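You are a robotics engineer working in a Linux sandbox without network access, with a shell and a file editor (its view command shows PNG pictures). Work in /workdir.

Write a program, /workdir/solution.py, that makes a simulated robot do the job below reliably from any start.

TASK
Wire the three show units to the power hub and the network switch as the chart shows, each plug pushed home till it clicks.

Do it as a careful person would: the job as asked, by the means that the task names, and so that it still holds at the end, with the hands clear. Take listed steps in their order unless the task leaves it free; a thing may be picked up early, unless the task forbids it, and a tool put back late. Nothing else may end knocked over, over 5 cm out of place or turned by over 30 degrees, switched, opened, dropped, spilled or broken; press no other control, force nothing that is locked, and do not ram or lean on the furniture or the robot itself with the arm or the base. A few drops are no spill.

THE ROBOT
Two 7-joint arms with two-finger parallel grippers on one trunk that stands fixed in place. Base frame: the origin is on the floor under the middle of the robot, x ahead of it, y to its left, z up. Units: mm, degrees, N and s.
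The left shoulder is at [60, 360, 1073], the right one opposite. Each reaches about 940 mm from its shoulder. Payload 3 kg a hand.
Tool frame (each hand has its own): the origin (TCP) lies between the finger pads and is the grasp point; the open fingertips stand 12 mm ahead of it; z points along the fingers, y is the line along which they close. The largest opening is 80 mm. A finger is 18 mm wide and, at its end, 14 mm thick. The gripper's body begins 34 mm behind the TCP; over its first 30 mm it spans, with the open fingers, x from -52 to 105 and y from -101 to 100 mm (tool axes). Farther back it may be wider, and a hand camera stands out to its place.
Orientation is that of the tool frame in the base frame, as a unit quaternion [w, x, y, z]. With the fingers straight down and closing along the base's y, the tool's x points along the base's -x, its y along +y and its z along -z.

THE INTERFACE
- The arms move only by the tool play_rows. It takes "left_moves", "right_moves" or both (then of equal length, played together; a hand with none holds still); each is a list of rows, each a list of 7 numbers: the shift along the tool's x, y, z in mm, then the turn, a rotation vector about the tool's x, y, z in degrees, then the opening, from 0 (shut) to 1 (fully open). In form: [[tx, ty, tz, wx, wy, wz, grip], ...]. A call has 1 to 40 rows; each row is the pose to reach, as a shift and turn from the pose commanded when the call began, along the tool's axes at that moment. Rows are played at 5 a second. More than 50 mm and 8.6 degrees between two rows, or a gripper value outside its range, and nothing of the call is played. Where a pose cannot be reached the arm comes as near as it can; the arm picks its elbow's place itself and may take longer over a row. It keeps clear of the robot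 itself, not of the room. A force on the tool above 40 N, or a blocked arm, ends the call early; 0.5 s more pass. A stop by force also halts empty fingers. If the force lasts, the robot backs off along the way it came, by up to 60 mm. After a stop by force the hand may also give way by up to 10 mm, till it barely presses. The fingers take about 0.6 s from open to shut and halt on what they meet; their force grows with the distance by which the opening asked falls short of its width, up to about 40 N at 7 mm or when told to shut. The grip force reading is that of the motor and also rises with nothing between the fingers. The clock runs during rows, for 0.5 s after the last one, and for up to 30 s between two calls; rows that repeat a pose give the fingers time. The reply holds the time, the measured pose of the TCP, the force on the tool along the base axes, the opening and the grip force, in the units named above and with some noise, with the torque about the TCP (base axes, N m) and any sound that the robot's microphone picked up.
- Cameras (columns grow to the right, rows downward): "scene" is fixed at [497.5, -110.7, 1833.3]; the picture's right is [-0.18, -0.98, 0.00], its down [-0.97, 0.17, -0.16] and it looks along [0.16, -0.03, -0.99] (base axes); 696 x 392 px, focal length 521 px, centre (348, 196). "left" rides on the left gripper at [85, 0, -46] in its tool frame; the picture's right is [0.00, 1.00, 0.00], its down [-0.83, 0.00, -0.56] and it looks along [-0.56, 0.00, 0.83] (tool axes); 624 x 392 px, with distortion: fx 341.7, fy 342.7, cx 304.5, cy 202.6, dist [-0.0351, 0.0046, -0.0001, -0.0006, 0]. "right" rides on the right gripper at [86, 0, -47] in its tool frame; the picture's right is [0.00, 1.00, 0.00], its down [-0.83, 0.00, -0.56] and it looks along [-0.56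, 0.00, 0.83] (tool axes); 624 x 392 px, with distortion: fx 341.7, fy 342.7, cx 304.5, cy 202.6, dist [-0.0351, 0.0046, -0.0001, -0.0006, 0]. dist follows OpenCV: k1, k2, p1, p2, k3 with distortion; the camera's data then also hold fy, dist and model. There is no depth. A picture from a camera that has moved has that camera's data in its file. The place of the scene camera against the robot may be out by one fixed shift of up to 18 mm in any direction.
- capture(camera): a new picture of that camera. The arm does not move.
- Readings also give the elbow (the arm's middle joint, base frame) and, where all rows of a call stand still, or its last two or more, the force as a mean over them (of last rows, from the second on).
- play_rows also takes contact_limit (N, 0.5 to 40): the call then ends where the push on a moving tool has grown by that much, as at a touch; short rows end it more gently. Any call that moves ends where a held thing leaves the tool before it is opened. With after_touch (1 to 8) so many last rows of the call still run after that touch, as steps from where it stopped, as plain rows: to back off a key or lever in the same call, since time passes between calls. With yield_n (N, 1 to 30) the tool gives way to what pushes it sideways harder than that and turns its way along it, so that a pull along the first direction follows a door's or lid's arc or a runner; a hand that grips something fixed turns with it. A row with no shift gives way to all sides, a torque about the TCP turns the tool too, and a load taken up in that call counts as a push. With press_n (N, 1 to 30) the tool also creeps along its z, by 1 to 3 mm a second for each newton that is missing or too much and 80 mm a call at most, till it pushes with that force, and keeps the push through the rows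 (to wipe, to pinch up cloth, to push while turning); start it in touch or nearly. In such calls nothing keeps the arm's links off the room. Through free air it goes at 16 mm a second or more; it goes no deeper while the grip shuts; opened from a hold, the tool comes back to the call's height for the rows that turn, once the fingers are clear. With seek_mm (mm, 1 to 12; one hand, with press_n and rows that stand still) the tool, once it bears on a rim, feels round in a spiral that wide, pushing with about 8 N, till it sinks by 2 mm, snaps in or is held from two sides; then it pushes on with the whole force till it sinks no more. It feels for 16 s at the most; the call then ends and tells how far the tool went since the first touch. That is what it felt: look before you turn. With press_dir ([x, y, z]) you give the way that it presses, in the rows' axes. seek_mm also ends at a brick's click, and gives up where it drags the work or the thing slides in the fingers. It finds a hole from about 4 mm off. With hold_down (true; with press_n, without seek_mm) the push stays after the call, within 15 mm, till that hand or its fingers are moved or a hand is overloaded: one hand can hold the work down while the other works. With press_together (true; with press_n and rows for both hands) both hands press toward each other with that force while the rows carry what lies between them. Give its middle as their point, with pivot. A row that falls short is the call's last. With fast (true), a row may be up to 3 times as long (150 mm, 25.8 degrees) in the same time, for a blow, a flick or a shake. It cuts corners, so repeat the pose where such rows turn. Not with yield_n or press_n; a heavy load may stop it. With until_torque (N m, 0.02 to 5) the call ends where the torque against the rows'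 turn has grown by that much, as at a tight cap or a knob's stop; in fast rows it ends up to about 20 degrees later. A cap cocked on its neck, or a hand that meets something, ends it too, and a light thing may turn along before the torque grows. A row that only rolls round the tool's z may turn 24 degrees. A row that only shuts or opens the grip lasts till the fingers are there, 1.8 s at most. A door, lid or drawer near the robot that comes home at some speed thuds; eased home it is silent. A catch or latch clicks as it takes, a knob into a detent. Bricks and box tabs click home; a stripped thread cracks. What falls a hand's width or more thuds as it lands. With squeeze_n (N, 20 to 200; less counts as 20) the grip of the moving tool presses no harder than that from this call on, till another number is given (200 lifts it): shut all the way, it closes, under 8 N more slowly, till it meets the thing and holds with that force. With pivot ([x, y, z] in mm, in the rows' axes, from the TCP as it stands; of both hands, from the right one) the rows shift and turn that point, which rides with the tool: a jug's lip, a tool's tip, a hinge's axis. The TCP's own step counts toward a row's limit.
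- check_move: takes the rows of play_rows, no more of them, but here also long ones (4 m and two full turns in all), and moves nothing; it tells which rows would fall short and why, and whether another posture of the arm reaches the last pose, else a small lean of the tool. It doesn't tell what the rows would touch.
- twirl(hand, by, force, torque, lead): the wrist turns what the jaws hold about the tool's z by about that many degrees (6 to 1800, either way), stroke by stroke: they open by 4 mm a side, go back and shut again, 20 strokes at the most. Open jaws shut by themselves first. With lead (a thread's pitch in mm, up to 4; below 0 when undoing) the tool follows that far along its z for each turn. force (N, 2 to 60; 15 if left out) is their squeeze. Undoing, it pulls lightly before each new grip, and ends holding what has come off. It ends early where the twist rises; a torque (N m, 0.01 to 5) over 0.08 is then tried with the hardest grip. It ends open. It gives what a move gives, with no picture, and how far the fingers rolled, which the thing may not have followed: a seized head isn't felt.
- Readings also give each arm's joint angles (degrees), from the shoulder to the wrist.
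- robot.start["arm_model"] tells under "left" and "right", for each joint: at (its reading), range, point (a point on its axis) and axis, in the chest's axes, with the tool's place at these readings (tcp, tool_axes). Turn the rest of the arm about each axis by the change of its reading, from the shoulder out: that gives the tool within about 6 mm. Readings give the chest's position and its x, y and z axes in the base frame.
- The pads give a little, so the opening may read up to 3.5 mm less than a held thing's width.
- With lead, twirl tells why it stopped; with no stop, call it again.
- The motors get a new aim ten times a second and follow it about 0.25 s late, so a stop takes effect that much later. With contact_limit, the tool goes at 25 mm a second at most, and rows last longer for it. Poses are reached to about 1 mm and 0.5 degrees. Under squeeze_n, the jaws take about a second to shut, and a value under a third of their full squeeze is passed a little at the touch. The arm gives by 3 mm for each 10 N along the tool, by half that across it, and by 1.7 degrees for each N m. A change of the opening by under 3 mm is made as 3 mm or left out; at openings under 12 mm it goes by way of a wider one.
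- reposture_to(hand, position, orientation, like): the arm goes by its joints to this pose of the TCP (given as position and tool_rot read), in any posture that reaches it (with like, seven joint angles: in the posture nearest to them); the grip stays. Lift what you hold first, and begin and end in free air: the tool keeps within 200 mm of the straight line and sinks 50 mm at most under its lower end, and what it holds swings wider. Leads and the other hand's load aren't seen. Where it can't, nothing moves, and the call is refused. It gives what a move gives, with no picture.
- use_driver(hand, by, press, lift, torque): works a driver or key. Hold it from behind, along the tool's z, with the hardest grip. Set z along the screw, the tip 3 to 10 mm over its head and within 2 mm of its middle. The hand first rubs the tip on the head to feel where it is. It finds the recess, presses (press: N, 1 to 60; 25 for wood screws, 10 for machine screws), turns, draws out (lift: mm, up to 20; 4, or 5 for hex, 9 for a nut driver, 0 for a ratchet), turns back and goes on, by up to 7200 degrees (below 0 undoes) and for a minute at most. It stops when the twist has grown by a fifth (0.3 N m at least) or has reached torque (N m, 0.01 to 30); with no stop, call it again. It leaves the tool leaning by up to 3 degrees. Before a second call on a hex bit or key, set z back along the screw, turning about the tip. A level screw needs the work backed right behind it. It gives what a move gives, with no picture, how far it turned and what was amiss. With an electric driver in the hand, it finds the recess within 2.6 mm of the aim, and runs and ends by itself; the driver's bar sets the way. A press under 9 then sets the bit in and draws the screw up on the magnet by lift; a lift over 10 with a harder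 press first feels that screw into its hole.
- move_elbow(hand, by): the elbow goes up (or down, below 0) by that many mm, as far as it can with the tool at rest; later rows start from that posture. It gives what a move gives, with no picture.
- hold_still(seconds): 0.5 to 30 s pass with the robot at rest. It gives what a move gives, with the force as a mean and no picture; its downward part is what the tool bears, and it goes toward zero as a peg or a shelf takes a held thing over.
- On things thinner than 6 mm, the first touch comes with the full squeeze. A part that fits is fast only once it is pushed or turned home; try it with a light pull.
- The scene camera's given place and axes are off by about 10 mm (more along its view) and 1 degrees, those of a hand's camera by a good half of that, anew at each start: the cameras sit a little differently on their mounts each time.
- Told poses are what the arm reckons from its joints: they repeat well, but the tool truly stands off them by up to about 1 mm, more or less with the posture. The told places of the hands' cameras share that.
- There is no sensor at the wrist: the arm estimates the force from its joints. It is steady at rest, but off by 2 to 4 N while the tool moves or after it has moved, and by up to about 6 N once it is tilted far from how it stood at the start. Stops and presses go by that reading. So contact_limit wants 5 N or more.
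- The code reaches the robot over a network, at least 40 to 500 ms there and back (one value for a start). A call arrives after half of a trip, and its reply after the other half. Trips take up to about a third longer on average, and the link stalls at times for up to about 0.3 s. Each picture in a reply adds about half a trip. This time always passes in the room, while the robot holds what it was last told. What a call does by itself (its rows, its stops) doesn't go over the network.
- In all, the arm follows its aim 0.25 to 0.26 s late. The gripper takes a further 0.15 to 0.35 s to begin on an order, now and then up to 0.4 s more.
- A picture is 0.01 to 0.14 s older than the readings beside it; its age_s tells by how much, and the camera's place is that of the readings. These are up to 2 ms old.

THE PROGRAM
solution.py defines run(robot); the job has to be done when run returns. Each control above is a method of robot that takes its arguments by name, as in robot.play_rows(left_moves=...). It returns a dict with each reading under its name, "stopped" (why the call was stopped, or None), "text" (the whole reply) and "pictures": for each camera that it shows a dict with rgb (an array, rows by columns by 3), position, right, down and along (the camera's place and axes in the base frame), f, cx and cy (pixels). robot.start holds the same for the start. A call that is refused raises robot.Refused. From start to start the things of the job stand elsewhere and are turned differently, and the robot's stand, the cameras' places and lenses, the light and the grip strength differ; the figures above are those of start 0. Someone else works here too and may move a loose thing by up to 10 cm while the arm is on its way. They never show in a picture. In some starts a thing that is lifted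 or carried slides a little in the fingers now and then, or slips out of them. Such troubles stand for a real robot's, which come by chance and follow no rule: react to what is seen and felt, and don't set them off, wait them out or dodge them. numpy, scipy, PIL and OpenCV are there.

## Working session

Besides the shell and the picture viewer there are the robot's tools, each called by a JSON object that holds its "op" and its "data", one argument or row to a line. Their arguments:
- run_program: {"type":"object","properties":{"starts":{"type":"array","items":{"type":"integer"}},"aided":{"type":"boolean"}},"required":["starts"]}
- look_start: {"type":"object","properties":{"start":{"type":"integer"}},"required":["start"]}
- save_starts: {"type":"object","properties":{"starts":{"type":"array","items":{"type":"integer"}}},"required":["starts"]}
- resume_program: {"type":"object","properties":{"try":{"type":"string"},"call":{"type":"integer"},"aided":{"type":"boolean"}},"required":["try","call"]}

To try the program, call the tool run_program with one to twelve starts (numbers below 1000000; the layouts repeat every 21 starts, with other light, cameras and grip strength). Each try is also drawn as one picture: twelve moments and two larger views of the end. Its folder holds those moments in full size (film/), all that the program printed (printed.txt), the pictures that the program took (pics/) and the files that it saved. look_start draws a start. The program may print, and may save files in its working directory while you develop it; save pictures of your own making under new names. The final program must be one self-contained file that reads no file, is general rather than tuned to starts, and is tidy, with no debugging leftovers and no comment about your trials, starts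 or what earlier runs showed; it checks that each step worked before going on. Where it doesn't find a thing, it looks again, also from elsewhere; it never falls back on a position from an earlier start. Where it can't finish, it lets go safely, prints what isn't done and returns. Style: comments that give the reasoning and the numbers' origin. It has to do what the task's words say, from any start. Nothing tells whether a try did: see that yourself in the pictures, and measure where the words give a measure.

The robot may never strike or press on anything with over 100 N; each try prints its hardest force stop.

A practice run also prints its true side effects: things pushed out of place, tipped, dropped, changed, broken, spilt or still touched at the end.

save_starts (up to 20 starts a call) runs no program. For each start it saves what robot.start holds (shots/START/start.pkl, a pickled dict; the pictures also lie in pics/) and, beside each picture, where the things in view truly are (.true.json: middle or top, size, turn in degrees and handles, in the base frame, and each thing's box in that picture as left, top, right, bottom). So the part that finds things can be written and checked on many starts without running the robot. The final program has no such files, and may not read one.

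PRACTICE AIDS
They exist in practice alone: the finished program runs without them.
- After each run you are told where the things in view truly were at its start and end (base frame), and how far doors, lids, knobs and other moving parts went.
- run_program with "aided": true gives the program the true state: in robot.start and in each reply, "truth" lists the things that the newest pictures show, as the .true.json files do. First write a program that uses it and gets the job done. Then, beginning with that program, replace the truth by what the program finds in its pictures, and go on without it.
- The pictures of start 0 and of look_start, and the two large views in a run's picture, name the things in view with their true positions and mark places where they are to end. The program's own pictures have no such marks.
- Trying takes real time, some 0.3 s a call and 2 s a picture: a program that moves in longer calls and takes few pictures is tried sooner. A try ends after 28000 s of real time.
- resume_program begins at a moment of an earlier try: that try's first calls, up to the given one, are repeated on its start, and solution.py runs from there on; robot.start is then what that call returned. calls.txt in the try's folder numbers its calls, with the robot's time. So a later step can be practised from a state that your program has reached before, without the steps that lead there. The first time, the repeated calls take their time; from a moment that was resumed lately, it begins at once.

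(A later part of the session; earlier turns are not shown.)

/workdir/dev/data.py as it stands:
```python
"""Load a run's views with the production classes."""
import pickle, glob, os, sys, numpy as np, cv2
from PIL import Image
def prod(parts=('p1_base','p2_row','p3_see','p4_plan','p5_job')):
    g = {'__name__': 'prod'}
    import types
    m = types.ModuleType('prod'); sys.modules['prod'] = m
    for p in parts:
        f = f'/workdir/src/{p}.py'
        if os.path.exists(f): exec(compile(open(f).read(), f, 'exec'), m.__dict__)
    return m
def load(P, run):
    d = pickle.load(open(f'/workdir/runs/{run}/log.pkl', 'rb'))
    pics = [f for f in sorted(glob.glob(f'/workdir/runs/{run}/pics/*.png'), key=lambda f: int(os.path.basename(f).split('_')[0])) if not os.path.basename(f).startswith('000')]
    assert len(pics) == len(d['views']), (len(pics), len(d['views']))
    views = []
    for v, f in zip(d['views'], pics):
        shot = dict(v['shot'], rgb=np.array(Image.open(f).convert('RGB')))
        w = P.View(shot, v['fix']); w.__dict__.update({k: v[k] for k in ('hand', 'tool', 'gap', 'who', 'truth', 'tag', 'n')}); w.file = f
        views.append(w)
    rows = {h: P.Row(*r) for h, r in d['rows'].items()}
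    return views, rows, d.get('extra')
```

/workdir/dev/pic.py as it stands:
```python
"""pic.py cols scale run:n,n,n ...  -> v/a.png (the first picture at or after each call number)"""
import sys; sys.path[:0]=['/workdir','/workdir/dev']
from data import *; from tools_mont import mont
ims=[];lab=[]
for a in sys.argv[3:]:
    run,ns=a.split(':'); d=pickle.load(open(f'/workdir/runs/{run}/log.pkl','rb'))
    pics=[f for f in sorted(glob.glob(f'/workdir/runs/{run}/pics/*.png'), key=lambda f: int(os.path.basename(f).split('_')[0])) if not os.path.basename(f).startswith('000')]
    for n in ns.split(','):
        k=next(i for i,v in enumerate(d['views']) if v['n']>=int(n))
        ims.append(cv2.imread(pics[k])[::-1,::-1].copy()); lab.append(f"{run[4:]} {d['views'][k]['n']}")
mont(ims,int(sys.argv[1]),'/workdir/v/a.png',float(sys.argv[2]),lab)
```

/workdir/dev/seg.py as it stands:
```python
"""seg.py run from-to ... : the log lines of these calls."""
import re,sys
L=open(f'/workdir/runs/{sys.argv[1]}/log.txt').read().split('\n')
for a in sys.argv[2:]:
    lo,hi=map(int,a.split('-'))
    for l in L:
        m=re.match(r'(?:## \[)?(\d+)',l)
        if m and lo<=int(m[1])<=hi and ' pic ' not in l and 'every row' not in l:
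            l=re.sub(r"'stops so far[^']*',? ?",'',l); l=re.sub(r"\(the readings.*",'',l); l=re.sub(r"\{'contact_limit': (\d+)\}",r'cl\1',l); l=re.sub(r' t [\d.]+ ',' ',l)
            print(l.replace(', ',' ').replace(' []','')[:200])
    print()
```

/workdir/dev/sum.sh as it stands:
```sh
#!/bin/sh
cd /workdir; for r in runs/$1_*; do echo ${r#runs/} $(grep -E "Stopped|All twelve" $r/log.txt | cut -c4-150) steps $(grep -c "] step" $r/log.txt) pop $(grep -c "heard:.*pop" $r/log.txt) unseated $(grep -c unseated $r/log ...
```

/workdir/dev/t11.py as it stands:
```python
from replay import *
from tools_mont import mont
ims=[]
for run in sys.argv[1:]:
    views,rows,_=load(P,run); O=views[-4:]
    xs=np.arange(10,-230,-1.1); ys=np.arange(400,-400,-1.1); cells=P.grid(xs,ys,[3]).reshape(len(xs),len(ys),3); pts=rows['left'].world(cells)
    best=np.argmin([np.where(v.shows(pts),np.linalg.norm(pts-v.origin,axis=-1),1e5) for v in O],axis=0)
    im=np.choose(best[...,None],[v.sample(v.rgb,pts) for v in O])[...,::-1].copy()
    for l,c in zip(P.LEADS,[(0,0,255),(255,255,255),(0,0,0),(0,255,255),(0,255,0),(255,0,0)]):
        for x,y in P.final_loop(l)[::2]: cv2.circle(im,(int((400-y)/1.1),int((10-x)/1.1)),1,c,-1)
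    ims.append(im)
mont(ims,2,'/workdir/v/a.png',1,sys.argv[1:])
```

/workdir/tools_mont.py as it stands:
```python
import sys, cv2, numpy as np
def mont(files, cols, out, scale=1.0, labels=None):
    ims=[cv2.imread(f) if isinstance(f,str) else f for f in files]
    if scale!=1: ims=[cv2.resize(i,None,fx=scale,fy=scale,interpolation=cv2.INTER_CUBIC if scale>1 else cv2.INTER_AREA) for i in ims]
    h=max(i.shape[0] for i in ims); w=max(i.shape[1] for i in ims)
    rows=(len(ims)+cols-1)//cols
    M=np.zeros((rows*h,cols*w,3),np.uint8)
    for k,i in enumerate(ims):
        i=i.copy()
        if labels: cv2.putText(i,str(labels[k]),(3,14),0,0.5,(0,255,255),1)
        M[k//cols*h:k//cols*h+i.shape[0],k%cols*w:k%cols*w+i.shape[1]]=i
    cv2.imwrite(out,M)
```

{"op": "run_program", "data": {
  "starts": [105,107,108,109,112,113,115,117,123,127,135,146]
}}

```text
start 105: the program ran to its end; ended at 1022 s after 525 calls; force stops 0; side effects: none; picture: runs/016_start105/film.png
truly, at the start (base frame, mm): red power lead middle [715.0, 140.0, 744.0]; red power plug middle [664.0, 310.0, 745.0], turned 12.0 degrees; red power plug middle [756.0, -32.0, 745.0], turned -173.0 degrees; blue network lead middle [642.0, -355.0, 744.0]; blue network plug middle [688.0, -528.0, 746.0], turned -168.0 degrees; blue network plug middle [582.0, -186.0, 747.0], turned 23.0 degrees; white power lead middle [713.0, 102.0, 744.0]; white power plug middle [652.0, -73.0, 746.0], turned 162.0 degrees; white power plug middle [764.0, 281.0, 745.0], turned -10.0 degrees; yellow network lead middle [731.0, -223.0, 744.0]; yellow network plug middle [662.0, 24.0, 746.0], turned 17.0 degrees; yellow network plug middle [767.0, -475.0, 746.0], turned -178.0 degrees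; black power lead middle [626.0, -93.0, 742.0]; black power plug middle [634.0, 201.0, 745.0], turned -2.0 degrees; black power plug middle [609.0, -386.0, 745.0], turned 179.0 degrees; green network lead middle [736.0, -307.0, 743.0]
truly, at the end (base frame, mm): red power lead middle [705.0, 100.0, 763.0]; red power plug middle [788.0, 190.0, 774.0], turned -90.0 degrees; red power plug middle [788.0, 64.0, 774.0], turned -89.0 degrees; blue network lead middle [701.0, -344.0, 762.0]; blue network plug middle [790.0, -430.0, 775.0], turned -90.0 degrees; blue network plug middle [790.0, -264.0, 775.0], turned -90.0 degrees; white power lead middle [710.0, 43.0, 756.0]; white power plug middle [788.0, -76.0, 773.0], turned -97.0 degrees; white power plug middle [788.0, 150.0, 774.0], turned -88.0 degrees; yellow network lead middle [695.0, -167.0, 755.0]; yellow network plug middle [790.0, 16.0, 775.0], turned -90.0 degrees; yellow network plug middle [790.0, -350.0, 775.0], turned -90.0 degrees; black power lead middle [688.0, 8.0, 753.0]; black power plug middle [788.0, 230.0, 774.0], turned -90.0 degrees; black power plug middle [788.0, -216.0, 774.0], turned -90.0 degrees; green network lead middle [704.0, -256.0, 757.0]

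start 107: the program ran to its end; ended at 765 s after 401 calls; force stops 0; side effects: none; picture: runs/016_start107/film.png
truly, at the start (base frame, mm): red power lead middle [745.0, 241.0, 743.0]; red power plug middle [731.0, 418.0, 745.0], turned 5.0 degrees; red power plug middle [759.0, 64.0, 745.0], turned -175.0 degrees; blue network lead middle [719.0, -237.0, 745.0]; blue network plug middle [694.0, -414.0, 746.0], turned -180.0 degrees; blue network plug middle [784.0, -72.0, 747.0], turned -28.0 degrees; white power lead middle [683.0, 218.0, 743.0]; white power plug middle [672.0, 33.0, 745.0], turned 178.0 degrees; white power plug middle [687.0, 404.0, 745.0], turned 0.0 degrees; yellow network lead middle [630.0, -37.0, 744.0]; yellow network plug middle [665.0, 218.0, 746.0], turned -6.0 degrees; yellow network plug middle [587.0, -291.0, 747.0], turned 172.0 degrees; black power lead middle [594.0, -64.0, 742.0]; black power plug middle [553.0, 229.0, 745.0], turned 8.0 degrees; black power plug middle [638.0, -355.0, 745.0], turned -177.0 degrees; green network lead middle [743.0, -172.0, 743.0]
truly, at the end (base frame, mm): red power lead middle [705.0, 201.0, 759.0]; red power plug middle [788.0, 164.0, 773.0], turned -89.0 degrees; blue network lead middle [702.0, -242.0, 758.0]; blue network plug middle [789.0, -329.0, 775.0], turned -92.0 degrees; blue network plug middle [789.0, -164.0, 775.0], turned -90.0 degrees; white power lead middle [709.0, 144.0, 758.0]; white power plug middle [788.0, 24.0, 774.0], turned -91.0 degrees; white power plug middle [788.0, 250.0, 774.0], turned -90.0 degrees; yellow network lead middle [694.0, -68.0, 757.0]; yellow network plug middle [789.0, 116.0, 775.0], turned -90.0 degrees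; yellow network plug middle [790.0, -250.0, 775.0], turned -90.0 degrees; black power lead middle [689.0, 107.0, 754.0]; black power plug middle [788.0, -116.0, 774.0], turned -90.0 degrees; green network lead middle [704.0, -155.0, 758.0]; green network plug middle [790.0, -24.0, 775.0], turned -90.0 degrees; green network plug middle [790.0, -290.0, 775.0], turned -90.0 degrees

start 108: the program ran to its end; ended at 912 s after 480 calls; force stops 0; side effects: none; picture: runs/016_start108/film.png
truly, at the start (base frame, mm): red power lead middle [755.0, 310.0, 743.0]; red power plug middle [751.0, 488.0, 745.0], turned 1.0 degrees; red power plug middle [759.0, 133.0, 745.0], turned -179.0 degrees; blue network lead middle [625.0, -146.0, 744.0]; blue network plug middle [655.0, -323.0, 746.0], turned -174.0 degrees; blue network plug middle [588.0, 29.0, 746.0], turned 11.0 degrees; white power lead middle [689.0, 274.0, 743.0]; white power plug middle [673.0, 89.0, 745.0], turned 175.0 degrees; white power plug middle [705.0, 459.0, 745.0], turned -5.0 degrees; yellow network lead middle [659.0, 57.0, 743.0]; yellow network plug middle [648.0, 314.0, 746.0], turned 3.0 degrees; yellow network plug middle [671.0, -200.0, 746.0], turned -177.0 degrees; black power lead middle [616.0, 87.0, 742.0]; black power plug middle [617.0, 382.0, 745.0], turned -1.0 degrees; black power plug middle [608.0, -208.0, 745.0], turned 178.0 degrees; green network lead middle [732.0, -141.0, 743.0]
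truly, at the end (base frame, mm): red power lead middle [743.0, 227.0, 780.0]; red power plug middle [787.0, 339.0, 774.0], turned -87.0 degrees; red power plug middle [788.0, 214.0, 774.0], turned -89.0 degrees; blue network lead middle [701.0, -193.0, 762.0]; blue network plug middle [790.0, -280.0, 775.0], turned -90.0 degrees; blue network plug middle [790.0, -114.0, 775.0], turned -90.0 degrees; white power lead middle [745.0, 174.0, 787.0]; white power plug middle [788.0, 74.0, 774.0], turned -90.0 degrees; white power plug middle [787.0, 299.0, 774.0], turned -87.0 degrees; yellow network lead middle [694.0, -17.0, 755.0]; yellow network plug middle [788.0, 166.0, 775.0], turned -89.0 degrees; yellow network plug middle [790.0, -200.0, 775.0], turned -90.0 degrees; black power lead middle [688.0, 158.0, 754.0]; black power plug middle [788.0, 380.0, 774.0], turned -90.0 degrees; black power plug middle [788.0, -66.0, 774.0], turned -91.0 degrees; green network lead middle [704.0, -106.0, 757.0]

start 109: the program ran to its end; ended at 1085 s after 508 calls; force stops 1, the hardest at 40 N; side effects: none; picture: runs/016_start109/film.png
truly, at the start (base frame, mm): red power lead middle [693.0, 144.0, 744.0]; red power plug middle [627.0, 310.0, 746.0], turned 22.0 degrees; red power plug middle [753.0, -23.0, 745.0], turned -159.0 degrees; blue network lead middle [682.0, -369.0, 743.0]; blue network plug middle [666.0, -548.0, 746.0], turned 176.0 degrees; blue network plug middle [697.0, -191.0, 746.0], turned -5.0 degrees; white power lead middle [624.0, 142.0, 744.0]; white power plug middle [576.0, -37.0, 746.0], turned 166.0 degrees; white power plug middle [668.0, 323.0, 745.0], turned -10.0 degrees; yellow network lead middle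 [616.0, -75.0, 743.0]; yellow network plug middle [576.0, 180.0, 746.0], turned 8.0 degrees; yellow network plug middle [654.0, -329.0, 746.0], turned -171.0 degrees; black power lead middle [654.0, -149.0, 744.0]; black power plug middle [593.0, 140.0, 745.0], turned 22.0 degrees; black power plug middle [686.0, -443.0, 746.0], turned -176.0 degrees; green network lead middle [758.0, -332.0, 743.0]
truly, at the end (base frame, mm): red power lead middle [697.0, 134.0, 756.0]; red power plug middle [788.0, 190.0, 774.0], turned -90.0 degrees; red power plug middle [788.0, 64.0, 774.0], turned -90.0 degrees; blue network lead middle [720.0, -318.0, 760.0]; blue network plug middle [790.0, -430.0, 775.0], turned -90.0 degrees; blue network plug middle [790.0, -264.0, 775.0], turned -90.0 degrees; white power lead middle [707.0, 37.0, 763.0]; white power plug middle [788.0, -76.0, 774.0], turned -91.0 degrees; white power plug middle [788.0, 149.0, 774.0], turned -88.0 degrees; yellow network lead middle [695.0, -166.0, 756.0]; yellow network plug middle [790.0, 16.0, 775.0], turned -90.0 degrees; yellow network plug middle [790.0, -350.0, 775.0], turned -90.0 degrees; black power lead middle [722.0, -26.0, 763.0]; black power plug middle [788.0, 229.0, 774.0], turned -87.0 degrees; black power plug middle [788.0, -216.0, 774.0], turned -90.0 degrees; green network lead middle [704.0, -257.0, 755.0]

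start 112: the program ran to its end; ended at 868 s after 446 calls; force stops 1, the hardest at 40 N; side effects: none; picture: runs/016_start112/film.png
truly, at the start (base frame, mm): red power lead middle [758.0, 311.0, 743.0]; red power plug middle [760.0, 489.0, 745.0], turned 0.0 degrees; red power plug middle [757.0, 133.0, 745.0], turned 180.0 degrees; blue network lead middle [681.0, -180.0, 743.0]; blue network plug middle [682.0, -359.0, 746.0], turned -180.0 degrees; blue network plug middle [681.0, 0.0, 746.0], turned 0.0 degrees; white power lead middle [676.0, 281.0, 743.0]; white power plug middle [690.0, 96.0, 745.0], turned -176.0 degrees; white power plug middle [662.0, 466.0, 745.0], turned 4.0 degrees; yellow network lead middle [658.0, -3.0, 743.0]; yellow network plug middle [653.0, 254.0, 746.0], turned 5.0 degrees; yellow network plug middle [647.0, -260.0, 746.0], turned 177.0 degrees; black power lead middle [625.0, 153.0, 742.0]; black power plug middle [623.0, 449.0, 745.0], turned 1.0 degrees; black power plug middle [628.0, -143.0, 745.0], turned -179.0 degrees; green network lead middle [790.0, -253.0, 745.0]
truly, at the end (base frame, mm): red power lead middle [697.0, 282.0, 757.0]; red power plug middle [788.0, 340.0, 774.0], turned -90.0 degrees; red power plug middle [788.0, 214.0, 774.0], turned -90.0 degrees; blue network lead middle [702.0, -193.0, 758.0]; blue network plug middle [790.0, -280.0, 775.0], turned -90.0 degrees; blue network plug middle [790.0, -114.0, 775.0], turned -90.0 degrees; white power lead middle [707.0, 190.0, 761.0]; white power plug middle [788.0, 74.0, 774.0], turned -90.0 degrees; white power plug middle [788.0, 300.0, 774.0], turned -90.0 degrees; yellow network lead middle [694.0, -17.0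, 757.0]; yellow network plug middle [790.0, 166.0, 775.0], turned -90.0 degrees; yellow network plug middle [790.0, -200.0, 775.0], turned -90.0 degrees; black power lead middle [689.0, 157.0, 755.0]; black power plug middle [788.0, 380.0, 774.0], turned -90.0 degrees; black power plug middle [788.0, -66.0, 774.0], turned -90.0 degrees; green network lead middle [704.0, -106.0, 757.0]

start 113: the program ran to its end; ended at 912 s after 468 calls; force stops 1, the hardest at 40 N; side effects: none; picture: runs/016_start113/film.png
truly, at the start (base frame, mm): red power lead middle [776.0, 271.0, 743.0]; red power plug middle [821.0, 443.0, 745.0], turned -14.0 degrees; red power plug middle [735.0, 98.0, 745.0], turned 166.0 degrees; blue network lead middle [674.0, -189.0, 743.0]; blue network plug middle [655.0, -367.0, 746.0], turned 178.0 degrees; blue network plug middle [691.0, -10.0, 746.0], turned -1.0 degrees; white power lead middle [662.0, 238.0, 743.0]; white power plug middle [674.0, 53.0, 745.0], turned -176.0 degrees; white power plug middle [650.0, 423.0, 745.0], turned 4.0 degrees; yellow network lead middle [570.0, 45.0, 744.0]; yellow network plug middle [554.0, 300.0, 746.0], turned 0.0 degrees; yellow network plug middle [553.0, -206.0, 746.0], turned 163.0 degrees; black power lead middle [620.0, 9.0, 742.0]; black power plug middle [623.0, 303.0, 745.0], turned 10.0 degrees; black power plug middle [620.0, -286.0, 745.0], turned 180.0 degrees; green network lead middle [655.0, -157.0, 745.0]
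truly, at the end (base frame, mm): red power lead middle [698.0, 232.0, 757.0]; red power plug middle [788.0, 290.0, 774.0], turned -90.0 degrees; red power plug middle [788.0, 164.0, 774.0], turned -90.0 degrees; blue network lead middle [704.0, -236.0, 758.0]; blue network plug middle [790.0, -330.0, 775.0], turned -90.0 degrees; blue network plug middle [789.0, -164.0, 775.0], turned -90.0 degrees; white power lead middle [708.0, 139.0, 760.0]; white power plug middle [788.0, 24.0, 774.0], turned -90.0 degrees; white power plug middle [788.0, 250.0, 774.0], turned -90.0 degrees; yellow network lead middle [696.0, -70.0, 756.0]; yellow network plug middle [790.0, 116.0, 775.0], turned -90.0 degrees; yellow network plug middle [790.0, -250.0, 775.0], turned -90.0 degrees; black power lead middle [688.0, 106.0, 755.0]; black power plug middle [788.0, 330.0, 774.0], turned -90.0 degrees; black power plug middle [788.0, -116.0, 774.0], turned -90.0 degrees; green network lead middle [707.0, -157.0, 760.0]

start 115: the program ran to its end; ended at 1132 s after 632 calls; force stops 1, the hardest at 42 N; side effects: none; picture: runs/016_start115/film.png
truly, at the start (base frame, mm): red power lead middle [748.0, 203.0, 743.0]; red power plug middle [740.0, 380.0, 745.0], turned 2.0 degrees; red power plug middle [755.0, 25.0, 745.0], turned -178.0 degrees; blue network lead middle [600.0, -157.0, 743.0]; blue network plug middle [621.0, -335.0, 746.0], turned -173.0 degrees; blue network plug middle [580.0, 21.0, 750.0], turned 7.0 degrees; white power lead middle [706.0, 198.0, 743.0]; white power plug middle [712.0, 12.0, 745.0], turned -178.0 degrees; white power plug middle [700.0, 384.0, 745.0], turned 2.0 degrees; yellow network lead middle [661.0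, -9.0, 743.0]; yellow network plug middle [664.0, 249.0, 746.0], turned -1.0 degrees; yellow network plug middle [658.0, -266.0, 746.0], turned 179.0 degrees; black power lead middle [568.0, -47.0, 742.0]; black power plug middle [616.0, 245.0, 745.0], turned -6.0 degrees; black power plug middle [553.0, -339.0, 745.0], turned -172.0 degrees; green network lead middle [725.0, -265.0, 743.0]
truly, at the end (base frame, mm): red power lead middle [699.0, 158.0, 758.0]; red power plug middle [787.0, 240.0, 774.0], turned -88.0 degrees; red power plug middle [786.0, 114.0, 774.0], turned -89.0 degrees; blue network lead middle [701.0, -291.0, 763.0]; blue network plug middle [790.0, -380.0, 775.0], turned -90.0 degrees; blue network plug middle [789.0, -213.0, 775.0], turned -94.0 degrees; white power lead middle [752.0, 108.0, 758.0]; white power plug middle [788.0, -26.0, 774.0], turned -91.0 degrees; white power plug middle [788.0, 200.0, 774.0], turned -83.0 degrees; yellow network lead middle [695.0, -117.0, 756.0]; yellow network plug middle [790.0, 66.0, 775.0], turned -90.0 degrees; yellow network plug middle [790.0, -300.0, 775.0], turned -90.0 degrees; black power lead middle [760.0, 4.0, 777.0]; black power plug middle [787.0, 275.0, 774.0], turned -75.0 degrees; black power plug middle [787.0, -167.0, 774.0], turned -86.0 degrees; green network lead middle [704.0, -206.0, 757.0]

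start 117: the program ran to its end; ended at 712 s after 395 calls; force stops 0; side effects: none; picture: runs/016_start117/film.png
truly, at the start (base frame, mm): red power lead middle [772.0, 146.0, 743.0]; red power plug middle [767.0, 324.0, 745.0], turned 2.0 degrees; red power plug middle [777.0, -32.0, 745.0], turned -178.0 degrees; blue network lead middle [583.0, -213.0, 743.0]; blue network plug middle [606.0, -391.0, 746.0], turned -173.0 degrees; blue network plug middle [560.0, -35.0, 746.0], turned 7.0 degrees; white power lead middle [692.0, 177.0, 743.0]; white power plug middle [689.0, -9.0, 745.0], turned 179.0 degrees; white power plug middle [694.0, 363.0, 745.0], turned -1.0 degrees; yellow network lead middle [639.0, -142.0, 743.0]; yellow network plug middle [612.0, 114.0, 746.0], turned 4.0 degrees; yellow network plug middle [674.0, -397.0, 746.0], turned -172.0 degrees; black power lead middle [601.0, -19.0, 742.0]; black power plug middle [593.0, 276.0, 745.0], turned 2.0 degrees; black power plug middle [612.0, -315.0, 745.0], turned -178.0 degrees; green network lead middle [697.0, -319.0, 743.0]
truly, at the end (base frame, mm): red power lead middle [705.0, 101.0, 761.0]; red power plug middle [788.0, 190.0, 774.0], turned -90.0 degrees; red power plug middle [788.0, 64.0, 774.0], turned -90.0 degrees; blue network lead middle [701.0, -344.0, 762.0]; blue network plug middle [790.0, -430.0, 775.0], turned -90.0 degrees; blue network plug middle [790.0, -264.0, 775.0], turned -90.0 degrees; white power lead middle [710.0, 43.0, 759.0]; white power plug middle [788.0, -76.0, 774.0], turned -89.0 degrees; white power plug middle [788.0, 150.0, 774.0], turned -90.0 degrees; yellow network lead middle [695.0, -166.0, 756.0]; yellow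 network plug middle [790.0, 16.0, 775.0], turned -90.0 degrees; yellow network plug middle [790.0, -350.0, 775.0], turned -90.0 degrees; black power lead middle [689.0, 7.0, 754.0]; black power plug middle [788.0, 230.0, 774.0], turned -91.0 degrees; black power plug middle [788.0, -216.0, 774.0], turned -90.0 degrees; green network lead middle [704.0, -256.0, 757.0]

start 123: the program ran to its end; ended at 873 s after 442 calls; force stops 2, the hardest at 40 N; side effects: none; picture: runs/016_start123/film.png
truly, at the start (base frame, mm): red power lead middle [758.0, 185.0, 743.0]; red power plug middle [758.0, 363.0, 745.0], turned 0.0 degrees; red power plug middle [758.0, 8.0, 745.0], turned -180.0 degrees; blue network lead middle [617.0, -268.0, 746.0]; blue network plug middle [579.0, -439.0, 747.0], turned 111.0 degrees; blue network plug middle [712.0, -120.0, 747.0], turned 46.0 degrees; white power lead middle [693.0, 144.0, 743.0]; white power plug middle [707.0, -41.0, 745.0], turned -176.0 degrees; white power plug middle [679.0, 330.0, 745.0], turned 4.0 degrees; yellow network lead middle [641.0, -159.0, 743.0]; yellow network plug middle [667.0, 96.0, 746.0], turned -5.0 degrees; yellow network plug middle [637.0, -416.0, 746.0], turned -176.0 degrees; black power lead middle [610.0, -15.0, 742.0]; black power plug middle [638.0, 279.0, 745.0], turned -6.0 degrees; black power plug middle [581.0, -309.0, 745.0], turned 173.0 degrees; green network lead middle [742.0, -338.0, 743.0]
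truly, at the end (base frame, mm): red power lead middle [706.0, 100.0, 759.0]; red power plug middle [788.0, 190.0, 774.0], turned -90.0 degrees; red power plug middle [788.0, 64.0, 774.0], turned -90.0 degrees; blue network lead middle [702.0, -344.0, 758.0]; blue network plug middle [790.0, -430.0, 775.0], turned -90.0 degrees; blue network plug middle [790.0, -264.0, 775.0], turned -90.0 degrees; white power lead middle [709.0, 44.0, 757.0]; white power plug middle [788.0, -76.0, 774.0], turned -91.0 degrees; white power plug middle [788.0, 150.0, 773.0], turned -90.0 degrees; yellow network lead middle [695.0, -166.0, 756.0]; yellow network plug middle [790.0, 16.0, 775.0], turned -90.0 degrees; yellow network plug middle [790.0, -350.0, 775.0], turned -90.0 degrees; black power lead middle [690.0, 4.0, 753.0]; black power plug middle [788.0, 230.0, 774.0], turned -90.0 degrees; black power plug middle [788.0, -216.0, 774.0], turned -90.0 degrees; green network lead middle [704.0, -256.0, 757.0]

start 127: the program ran to its end; ended at 906 s after 474 calls; force stops 1, the hardest at 40 N; side effects: none; picture: runs/016_start127/film.png
truly, at the start (base frame, mm): red power lead middle [716.0, 273.0, 744.0]; red power plug middle [639.0, 432.0, 745.0], turned 29.0 degrees; red power plug middle [750.0, 103.0, 745.0], turned 178.0 degrees; blue network lead middle [616.0, -217.0, 744.0]; blue network plug middle [714.0, -365.0, 746.0], turned -137.0 degrees; blue network plug middle [562.0, -48.0, 747.0], turned 9.0 degrees; white power lead middle [698.0, 242.0, 743.0]; white power plug middle [697.0, 57.0, 745.0], turned -171.0 degrees; white power plug middle [703.0, 427.0, 745.0], turned 6.0 degrees; yellow network lead middle [626.0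, 41.0, 745.0]; yellow network plug middle [569.0, 290.0, 746.0], turned 11.0 degrees; yellow network plug middle [735.0, -189.0, 747.0], turned -139.0 degrees; black power lead middle [593.0, 14.0, 742.0]; black power plug middle [629.0, 307.0, 745.0], turned -7.0 degrees; black power plug middle [556.0, -279.0, 745.0], turned 173.0 degrees; green network lead middle [657.0, -213.0, 744.0]
truly, at the end (base frame, mm): red power lead middle [705.0, 201.0, 758.0]; red power plug middle [788.0, 290.0, 774.0], turned -90.0 degrees; red power plug middle [788.0, 164.0, 774.0], turned -90.0 degrees; blue network lead middle [721.0, -214.0, 763.0]; blue network plug middle [789.0, -330.0, 775.0], turned -91.0 degrees; blue network plug middle [790.0, -164.0, 775.0], turned -90.0 degrees; white power lead middle [710.0, 144.0, 756.0]; white power plug middle [788.0, 24.0, 774.0], turned -90.0 degrees; yellow network lead middle [705.0, -71.0, 761.0]; yellow network plug middle [789.0, 116.0, 775.0], turned -90.0 degrees; yellow network plug middle [790.0, -250.0, 775.0], turned -90.0 degrees; black power lead middle [718.0, 76.0, 764.0]; black power plug middle [788.0, 329.0, 774.0], turned -88.0 degrees; black power plug middle [787.0, -116.0, 773.0], turned -89.0 degrees; green network lead middle [704.0, -156.0, 755.0]; green network plug middle [790.0, -24.0, 775.0], turned -90.0 degrees

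start 135: the program ran to its end; ended at 1110 s after 611 calls; force stops 0; side effects: none; picture: runs/016_start135/film.png
truly, at the start (base frame, mm): red power lead middle [763.0, 249.0, 743.0]; red power plug middle [767.0, 427.0, 745.0], turned -1.0 degrees; red power plug middle [758.0, 71.0, 745.0], turned 179.0 degrees; blue network lead middle [739.0, -229.0, 770.0]; blue network plug middle [661.0, -385.0, 747.0], turned 159.0 degrees; blue network plug middle [837.0, -88.0, 810.0], turned -39.0 degrees; white power lead middle [642.0, 177.0, 743.0]; white power plug middle [648.0, -7.0, 745.0], turned -167.0 degrees; white power plug middle [667.0, 361.0, 745.0], turned -11.0 degrees; yellow network lead middle [704.0, 43.0, 743.0]; yellow network plug middle [746.0, 297.0, 746.0], turned -9.0 degrees; yellow network plug middle [662.0, -211.0, 746.0], turned 170.0 degrees; black power lead middle [634.0, -107.0, 743.0]; black power plug middle [607.0, 184.0, 745.0], turned 23.0 degrees; black power plug middle [631.0, -402.0, 745.0], turned -177.0 degrees; green network lead middle [620.0, -125.0, 745.0]
truly, at the end (base frame, mm): red power lead middle [697.0, 232.0, 757.0]; red power plug middle [788.0, 290.0, 774.0], turned -90.0 degrees; red power plug middle [788.0, 164.0, 774.0], turned -90.0 degrees; blue network lead middle [704.0, -240.0, 758.0]; blue network plug middle [790.0, -330.0, 775.0], turned -90.0 degrees; blue network plug middle [790.0, -164.0, 775.0], turned -90.0 degrees; white power lead middle [707.0, 139.0, 762.0]; white power plug middle [788.0, 24.0, 774.0], turned -90.0 degrees; white power plug middle [788.0, 250.0, 774.0], turned -90.0 degrees; yellow network lead middle [698.0, -74.0, 755.0];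 yellow network plug middle [789.0, 116.0, 775.0], turned -90.0 degrees; yellow network plug middle [789.0, -250.0, 775.0], turned -90.0 degrees; black power lead middle [688.0, 106.0, 756.0]; black power plug middle [788.0, 330.0, 774.0], turned -90.0 degrees; black power plug middle [788.0, -116.0, 774.0], turned -91.0 degrees; green network lead middle [705.0, -150.0, 761.0]

start 146: the program ran to its end; ended at 910 s after 493 calls; force stops 1, the hardest at 41 N; side effects: none; picture: runs/016_start146/film.png
truly, at the start (base frame, mm): red power lead middle [753.0, 133.0, 743.0]; red power plug middle [765.0, 310.0, 745.0], turned -1.0 degrees; red power plug middle [735.0, -44.0, 745.0], turned 175.0 degrees; blue network lead middle [602.0, -211.0, 743.0]; blue network plug middle [623.0, -389.0, 746.0], turned -173.0 degrees; blue network plug middle [581.0, -32.0, 746.0], turned 7.0 degrees; white power lead middle [724.0, 186.0, 743.0]; white power plug middle [690.0, 3.0, 745.0], turned 168.0 degrees; white power plug middle [748.0, 370.0, 745.0], turned -6.0 degrees; yellow network lead middle [662.0, -198.0, 743.0]; yellow network plug middle [664.0, 59.0, 746.0], turned -1.0 degrees; yellow network plug middle [660.0, -456.0, 746.0], turned 179.0 degrees; black power lead middle [706.0, -17.0, 742.0]; black power plug middle [656.0, 274.0, 745.0], turned 10.0 degrees; black power plug middle [756.0, -309.0, 745.0], turned -170.0 degrees; green network lead middle [728.0, -336.0, 743.0]
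truly, at the end (base frame, mm): red power lead middle [704.0, 101.0, 762.0]; red power plug middle [788.0, 190.0, 774.0], turned -90.0 degrees; red power plug middle [788.0, 64.0, 774.0], turned -90.0 degrees; blue network lead middle [701.0, -344.0, 763.0]; blue network plug middle [790.0, -430.0, 775.0], turned -90.0 degrees; blue network plug middle [790.0, -264.0, 775.0], turned -90.0 degrees; white power lead middle [710.0, 45.0, 759.0]; white power plug middle [788.0, -76.0, 774.0], turned -90.0 degrees; white power plug middle [788.0, 150.0, 774.0], turned -90.0 degrees; yellow network lead middle [694.0, -167.0, 756.0]; yellow network plug middle [790.0, 16.0, 775.0], turned -90.0 degrees; yellow network plug middle [790.0, -350.0, 775.0], turned -90.0 degrees; black power lead middle [696.0, -2.0, 753.0]; black power plug middle [788.0, 229.0, 774.0], turned -90.0 degrees; black power plug middle [788.0, -216.0, 774.0], turned -90.0 degrees; green network lead middle [704.0, -256.0, 759.0]
```

```bash
cd /workdir; dev/sum.sh 016
```

```text
016_start105 [518 t=1012] All twelve plugs clicked and were seen home. steps 19 pop 0 unseated 0 thud 0 lost 0
016_start107 [394 t=756] All twelve plugs clicked and were seen home. steps 14 pop 0 unseated 0 thud 0 lost 0
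016_start108 [473 t=902] All twelve plugs clicked and were seen home. steps 15 pop 0 unseated 0 thud 0 lost 0
016_start109 [501 t=1073] All twelve plugs clicked and were seen home. steps 18 pop 0 unseated 0 thud 0 lost 1
016_start112 [439 t=858] All twelve plugs clicked and were seen home. steps 16 pop 0 unseated 0 thud 0 lost 0
016_start113 [461 t=901] All twelve plugs clicked and were seen home. steps 17 pop 0 unseated 0 thud 0 lost 0
016_start115 [625 t=1122] Stopped: the remaining plugs are not in sight. Not plugged in: hub 5 V steps 22 pop 0 unseated 1 thud 0 lost 1
016_start117 [388 t=704] All twelve plugs clicked and were seen home. steps 14 pop 0 unseated 0 thud 0 lost 0
016_start123 [435 t=863] All twelve plugs clicked and were seen home. steps 16 pop 0 unseated 0 thud 1 lost 0
016_start127 [467 t=894] All twelve plugs clicked and were seen home. steps 17 pop 0 unseated 0 thud 0 lost 2
016_start135 [604 t=1101] All twelve plugs clicked and were seen home. steps 23 pop 0 unseated 0 thud 0 lost 0
016_start146 [486 t=901] All twelve plugs clicked and were seen home. steps 17 pop 0 unseated 0 thud 0 lost 0
```

```bash
cd /workdir; python3 dev/steps.py 016_start115 | cut -c1-190; cd dev; python3 t11.py 016_start115 016_start105 016_start108 016_start109 016_start127 016_start135
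```

```text
== 016_start115
  43 L red[738 378 745] h92 m0.76 -> hub 12 V DRAG | z744.1 t0.5 r0 m0.86 | p10 r0 w10.2 q3.3 D c0.1 gap8.8 draw_out SNAP
  67 L red[686 66 745] h-28 m0.85 -> server power | z745.0 t0.0 r0 m0.87 | p10 r0 w10.2 q4.2 D c0.0 gap9.0 SNAP
  91 L white[710 13 745] h-85 m0.89 -> node power | z746.4 t-0.4 r0 m0.57 | p4 r11 w10.2 q3.0 move c11.5 gap8.8 lay_down
 115 L white[620 0 745] h-109 m0.90 -> node power | z746.5 t0.6 r0 m0.57 | p23 r-0 w10.2 q4.1 D c0.5 gap8.8 SNAP
 139 L white[683 274 745] h83 m0.80 -> hub 19 V | z745.6 t-2.1 r0 m0.58 | p8 r-0 w10.2 q5.0 move c10.3 gap8.8 lay_down
 169 L white[720 -37 745] h-37 m0.17 -> hub 19 V | None
 188 R yellow[658 -278 745] h-91 m0.65 -> switch 1 ASIDE | z746.8 t-0.3 r3 m0.68 | p10 r-0 w14.0 q5.0 D c0.0 gap13.1 lay_down
 212 L white[672 119 745] h48 m0.41 -> hub 19 V | z747.7 t-14.1 r0 m0.51 | p-4 r0 w10.2 q4.7 D c1.4 gap8.8 nosnap nosnap lay_down
 240 L white[654 41 745] h-66 m0.86 -> hub 19 V | z747.9 t0.8 r0 m0.60 | p5 r-0 w10.2 q3.5 D c0.3 gap8.8 LOST:pick
 261 L white[601 43 745] h-95 m0.85 -> hub 19 V | z748.3 t11.3 r0 m0.45 | p21 r-8 w10.2 q2.0 D c1.2 gap8.7 SNAP
 285 R green[728 -58 745] h88 m0.53 -> node network | z746.4 t-0.8 r4 m0.77 | p3 r-14 w14.0 q0.5 D c2.8 gap12.7 nosnap SNAP FORCE:press
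 309 R green[704 -405 745] h-72 m0.57 -> switch 2 | z746.7 t-0.6 r-2 m0.77 | p3 r8 w14.0 q2.9 D c0.8 gap13.3 SNAP
 333 L yellow[632 113 745] h99 m0.54 -> server network | z744.8 t-1.1 r-1 m0.64 | p9 r-4 w14.0 q2.1 D c3.2 gap13.3 SNAP
 356 R yellow[661 -364 745] h-80 m0.53 -> switch 1 | z746.7 t-0.1 r1 m0.69 | p10 r-0 w14.0 q4.8 D c0.0 gap13.1 SNAP
 379 R black[553 -338 745] h-81 m0.77 -> miner power | z746.6 t0.9 r0 m0.72 | p11 r0 w10.2 q4.5 D c0.0 gap8.8 SNAP
 403 L black[614 243 745] h81 m0.65 -> hub 5 V | z744.9 t1.0 r0 m0.82 | p11 r-0 w10.2 q4.0 D c0.0 gap8.7 SNAP
 426 R blue[657 34 745] h71 m0.63 -> miner network | z746.8 t-2.6 r2 m0.82 | p1 r8 w14.0 q3.2 D c1.0 gap13.3 SNAP
 449 R blue[578 -437 745] h-96 m0.80 -> switch 3 | z746.7 t0.3 r-1 m0.82 | p10 r-0 w14.0 q4.8 D c0.0 gap13.1 SNAP
[489 t=957] unseated hub 5 V
 501 None
 535 None
 569 None
 603 None
[625 t=1122] Stopped: the remaining plugs are not in sight. Not plugged in: hub 5 V
[632 t=1131] END real 1169 cpu 91
```

View /workdir/v/a.png

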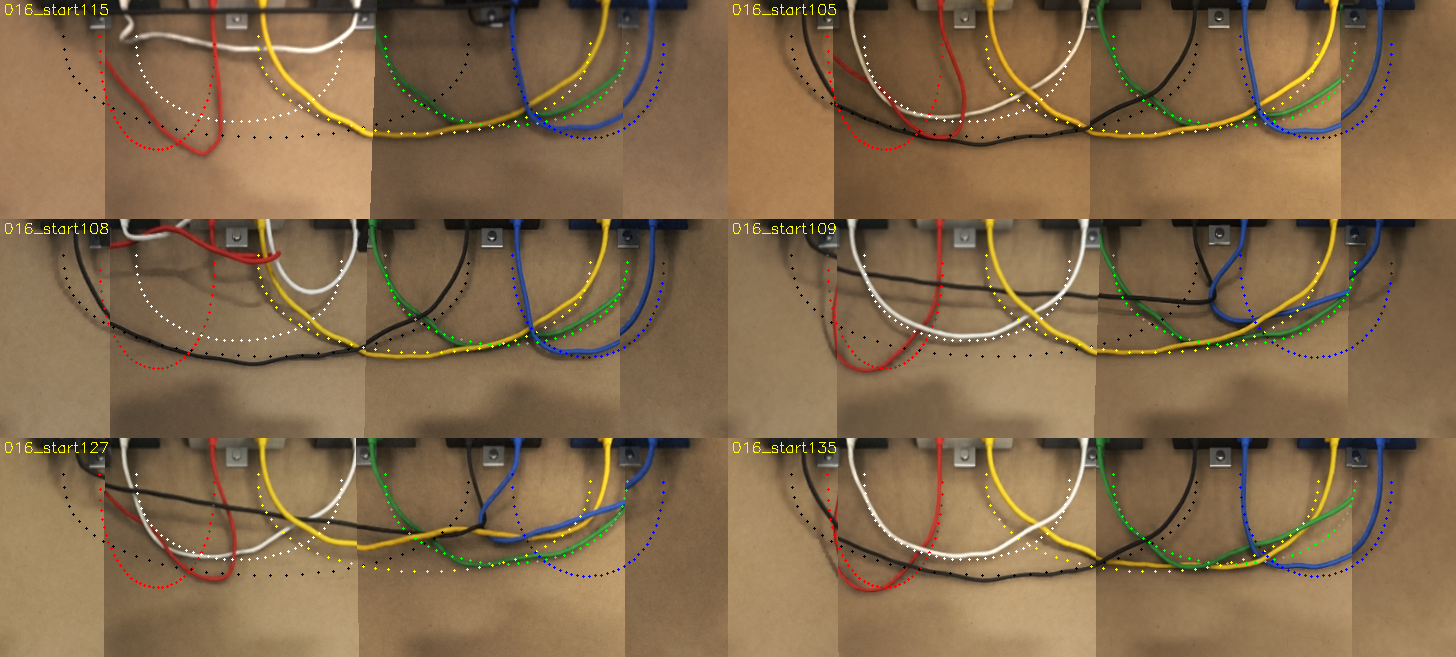

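```bash
cd /workdir; python3 dev/pic.py 2 1.0 016_start115:400,402,423,425,471,485; python3 dev/seg.py 016_start115 410-420 433-442 456-465
```

```text
## [410 t=800] grasp left [614.4 239.0 752.7] h82 p11 r-0 w10.2 q4.0 DIRECT c0.0
411 touch_down left  [612.6 230.8 791.7] F [-0.8 0.8 0.0] gap 17.2
412 touch_down left  [613.7 235.2 774.8] F [-0.1 0.3 -0.2] gap 17.2
413 touch_down left cl8 [614.2 238.2 754.2] F [-0.4 -0.3 3.1] gap 17.0
414 pick left  [614.7 238.9 753.8] F [-0.4 0.2 3.4] gap 8.7
415 pick left cl16 [610.1 207.9 823.2] F [-0.3 1.3 -0.6] gap 8.7
416 push_home left cl14 [760.8 279.8 781.8] F [-0.4 0.7 -0.8] gap 8.8
417 push_home left cl10 [771.3 279.8 782.8] F [0.0 -0.2 0.1] gap 8.8
418 press left {'seek_mm': 5 'press_n': 27} [782.2 280.1 782.6] F [-0.1 0.6 -2.4] gap 8.8 ['the left tool went since the first touch: [8.9 0.4 -0.3]' 'heard: snap' 'stopped in row 5 (left hand): it sa
419 let_go left  [782.2 280.2 782.6] F [-0.2 0.6 -2.1] gap 21.8
420 withdraw left  [778.1 279.8 849.5] F [-0.5 1.2 -0.2] gap 21.8

## [433 t=843] grasp right [658.1 30.8 755.7] h71 p1 r8 w14.0 q3.2 DIRECT c1.0
434 touch_down right  [662.7 27.8 794.8] F [0.3 -0.6 -1.2] gap 21.7
435 touch_down right  [661.3 29.8 777.5] F [0.6 -1.6 0.3] gap 21.7
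436 touch_down right cl8 [658.1 30.4 755.9] F [0.6 -1.4 1.7] gap 21.6
437 pick right  [658.3 30.3 755.6] F [2.4 -1.7 1.0] gap 13.3
438 pick right cl16 [655.3 5.8 825.1] F [1.2 -0.6 -1.9] gap 13.3
439 push_home right cl14 [760.3 -212.9 784.2] F [0.2 3.7 0.3] gap 13.1
440 push_home right cl10 [770.2 -215.3 783.2] F [-0.2 3.7 -1.4] gap 13.1
441 press right {'seek_mm': 5 'press_n': 27} [785.1 -213.3 783.0] F [-3.0 -0.4 0.5] gap 13.1 ['the right tool went since the first touch: [10.4 0.8 2.2]' 'heard: snap' 'stopped in row 5 (right hand): 
442 let_go right  [786.0 -213.4 782.6] F [-0.1 -1.2 -0.7] gap 22.1

## [456 t=899] measured blue[577.6 -437.3 746.7] h-96 t0.3 r-1 m0.82
## [457 t=899] grasp right [578.0 -433.1 753.8] h-96 p10 r-0 w14.0 q4.8 DIRECT c0.0
458 touch_down right  [577.8 -425.6 792.4] F [-0.9 -0.9 -0.4] gap 20.7
459 touch_down right  [578.7 -429.3 776.0] F [-1.2 -0.4 0.4] gap 20.7
460 touch_down right cl8 [578.7 -432.7 754.2] F [0.8 0.4 1.9] gap 20.7
461 pick right  [578.5 -432.9 754.2] F [0.8 -0.6 0.8] gap 13.1
462 pick right cl16 [580.7 -403.1 825.1] F [1.2 -1.7 -0.5] gap 13.1
463 push_home right cl14 [760.3 -381.3 782.5] F [0.4 -2.4 -0.9] gap 13.1
464 push_home right cl10 [770.5 -380.1 782.5] F [0.1 -1.5 -1.7] gap 13.1
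465 press right {'seek_mm': 5 'press_n': 27} [786.4 -380.3 782.4] F [-1.3 -1.3 -1.4] gap 13.1 ['the right tool went since the first touch: [9.4 0.0 0.5]' 'heard: snap' 'stopped in row 5 (right hand): 
```

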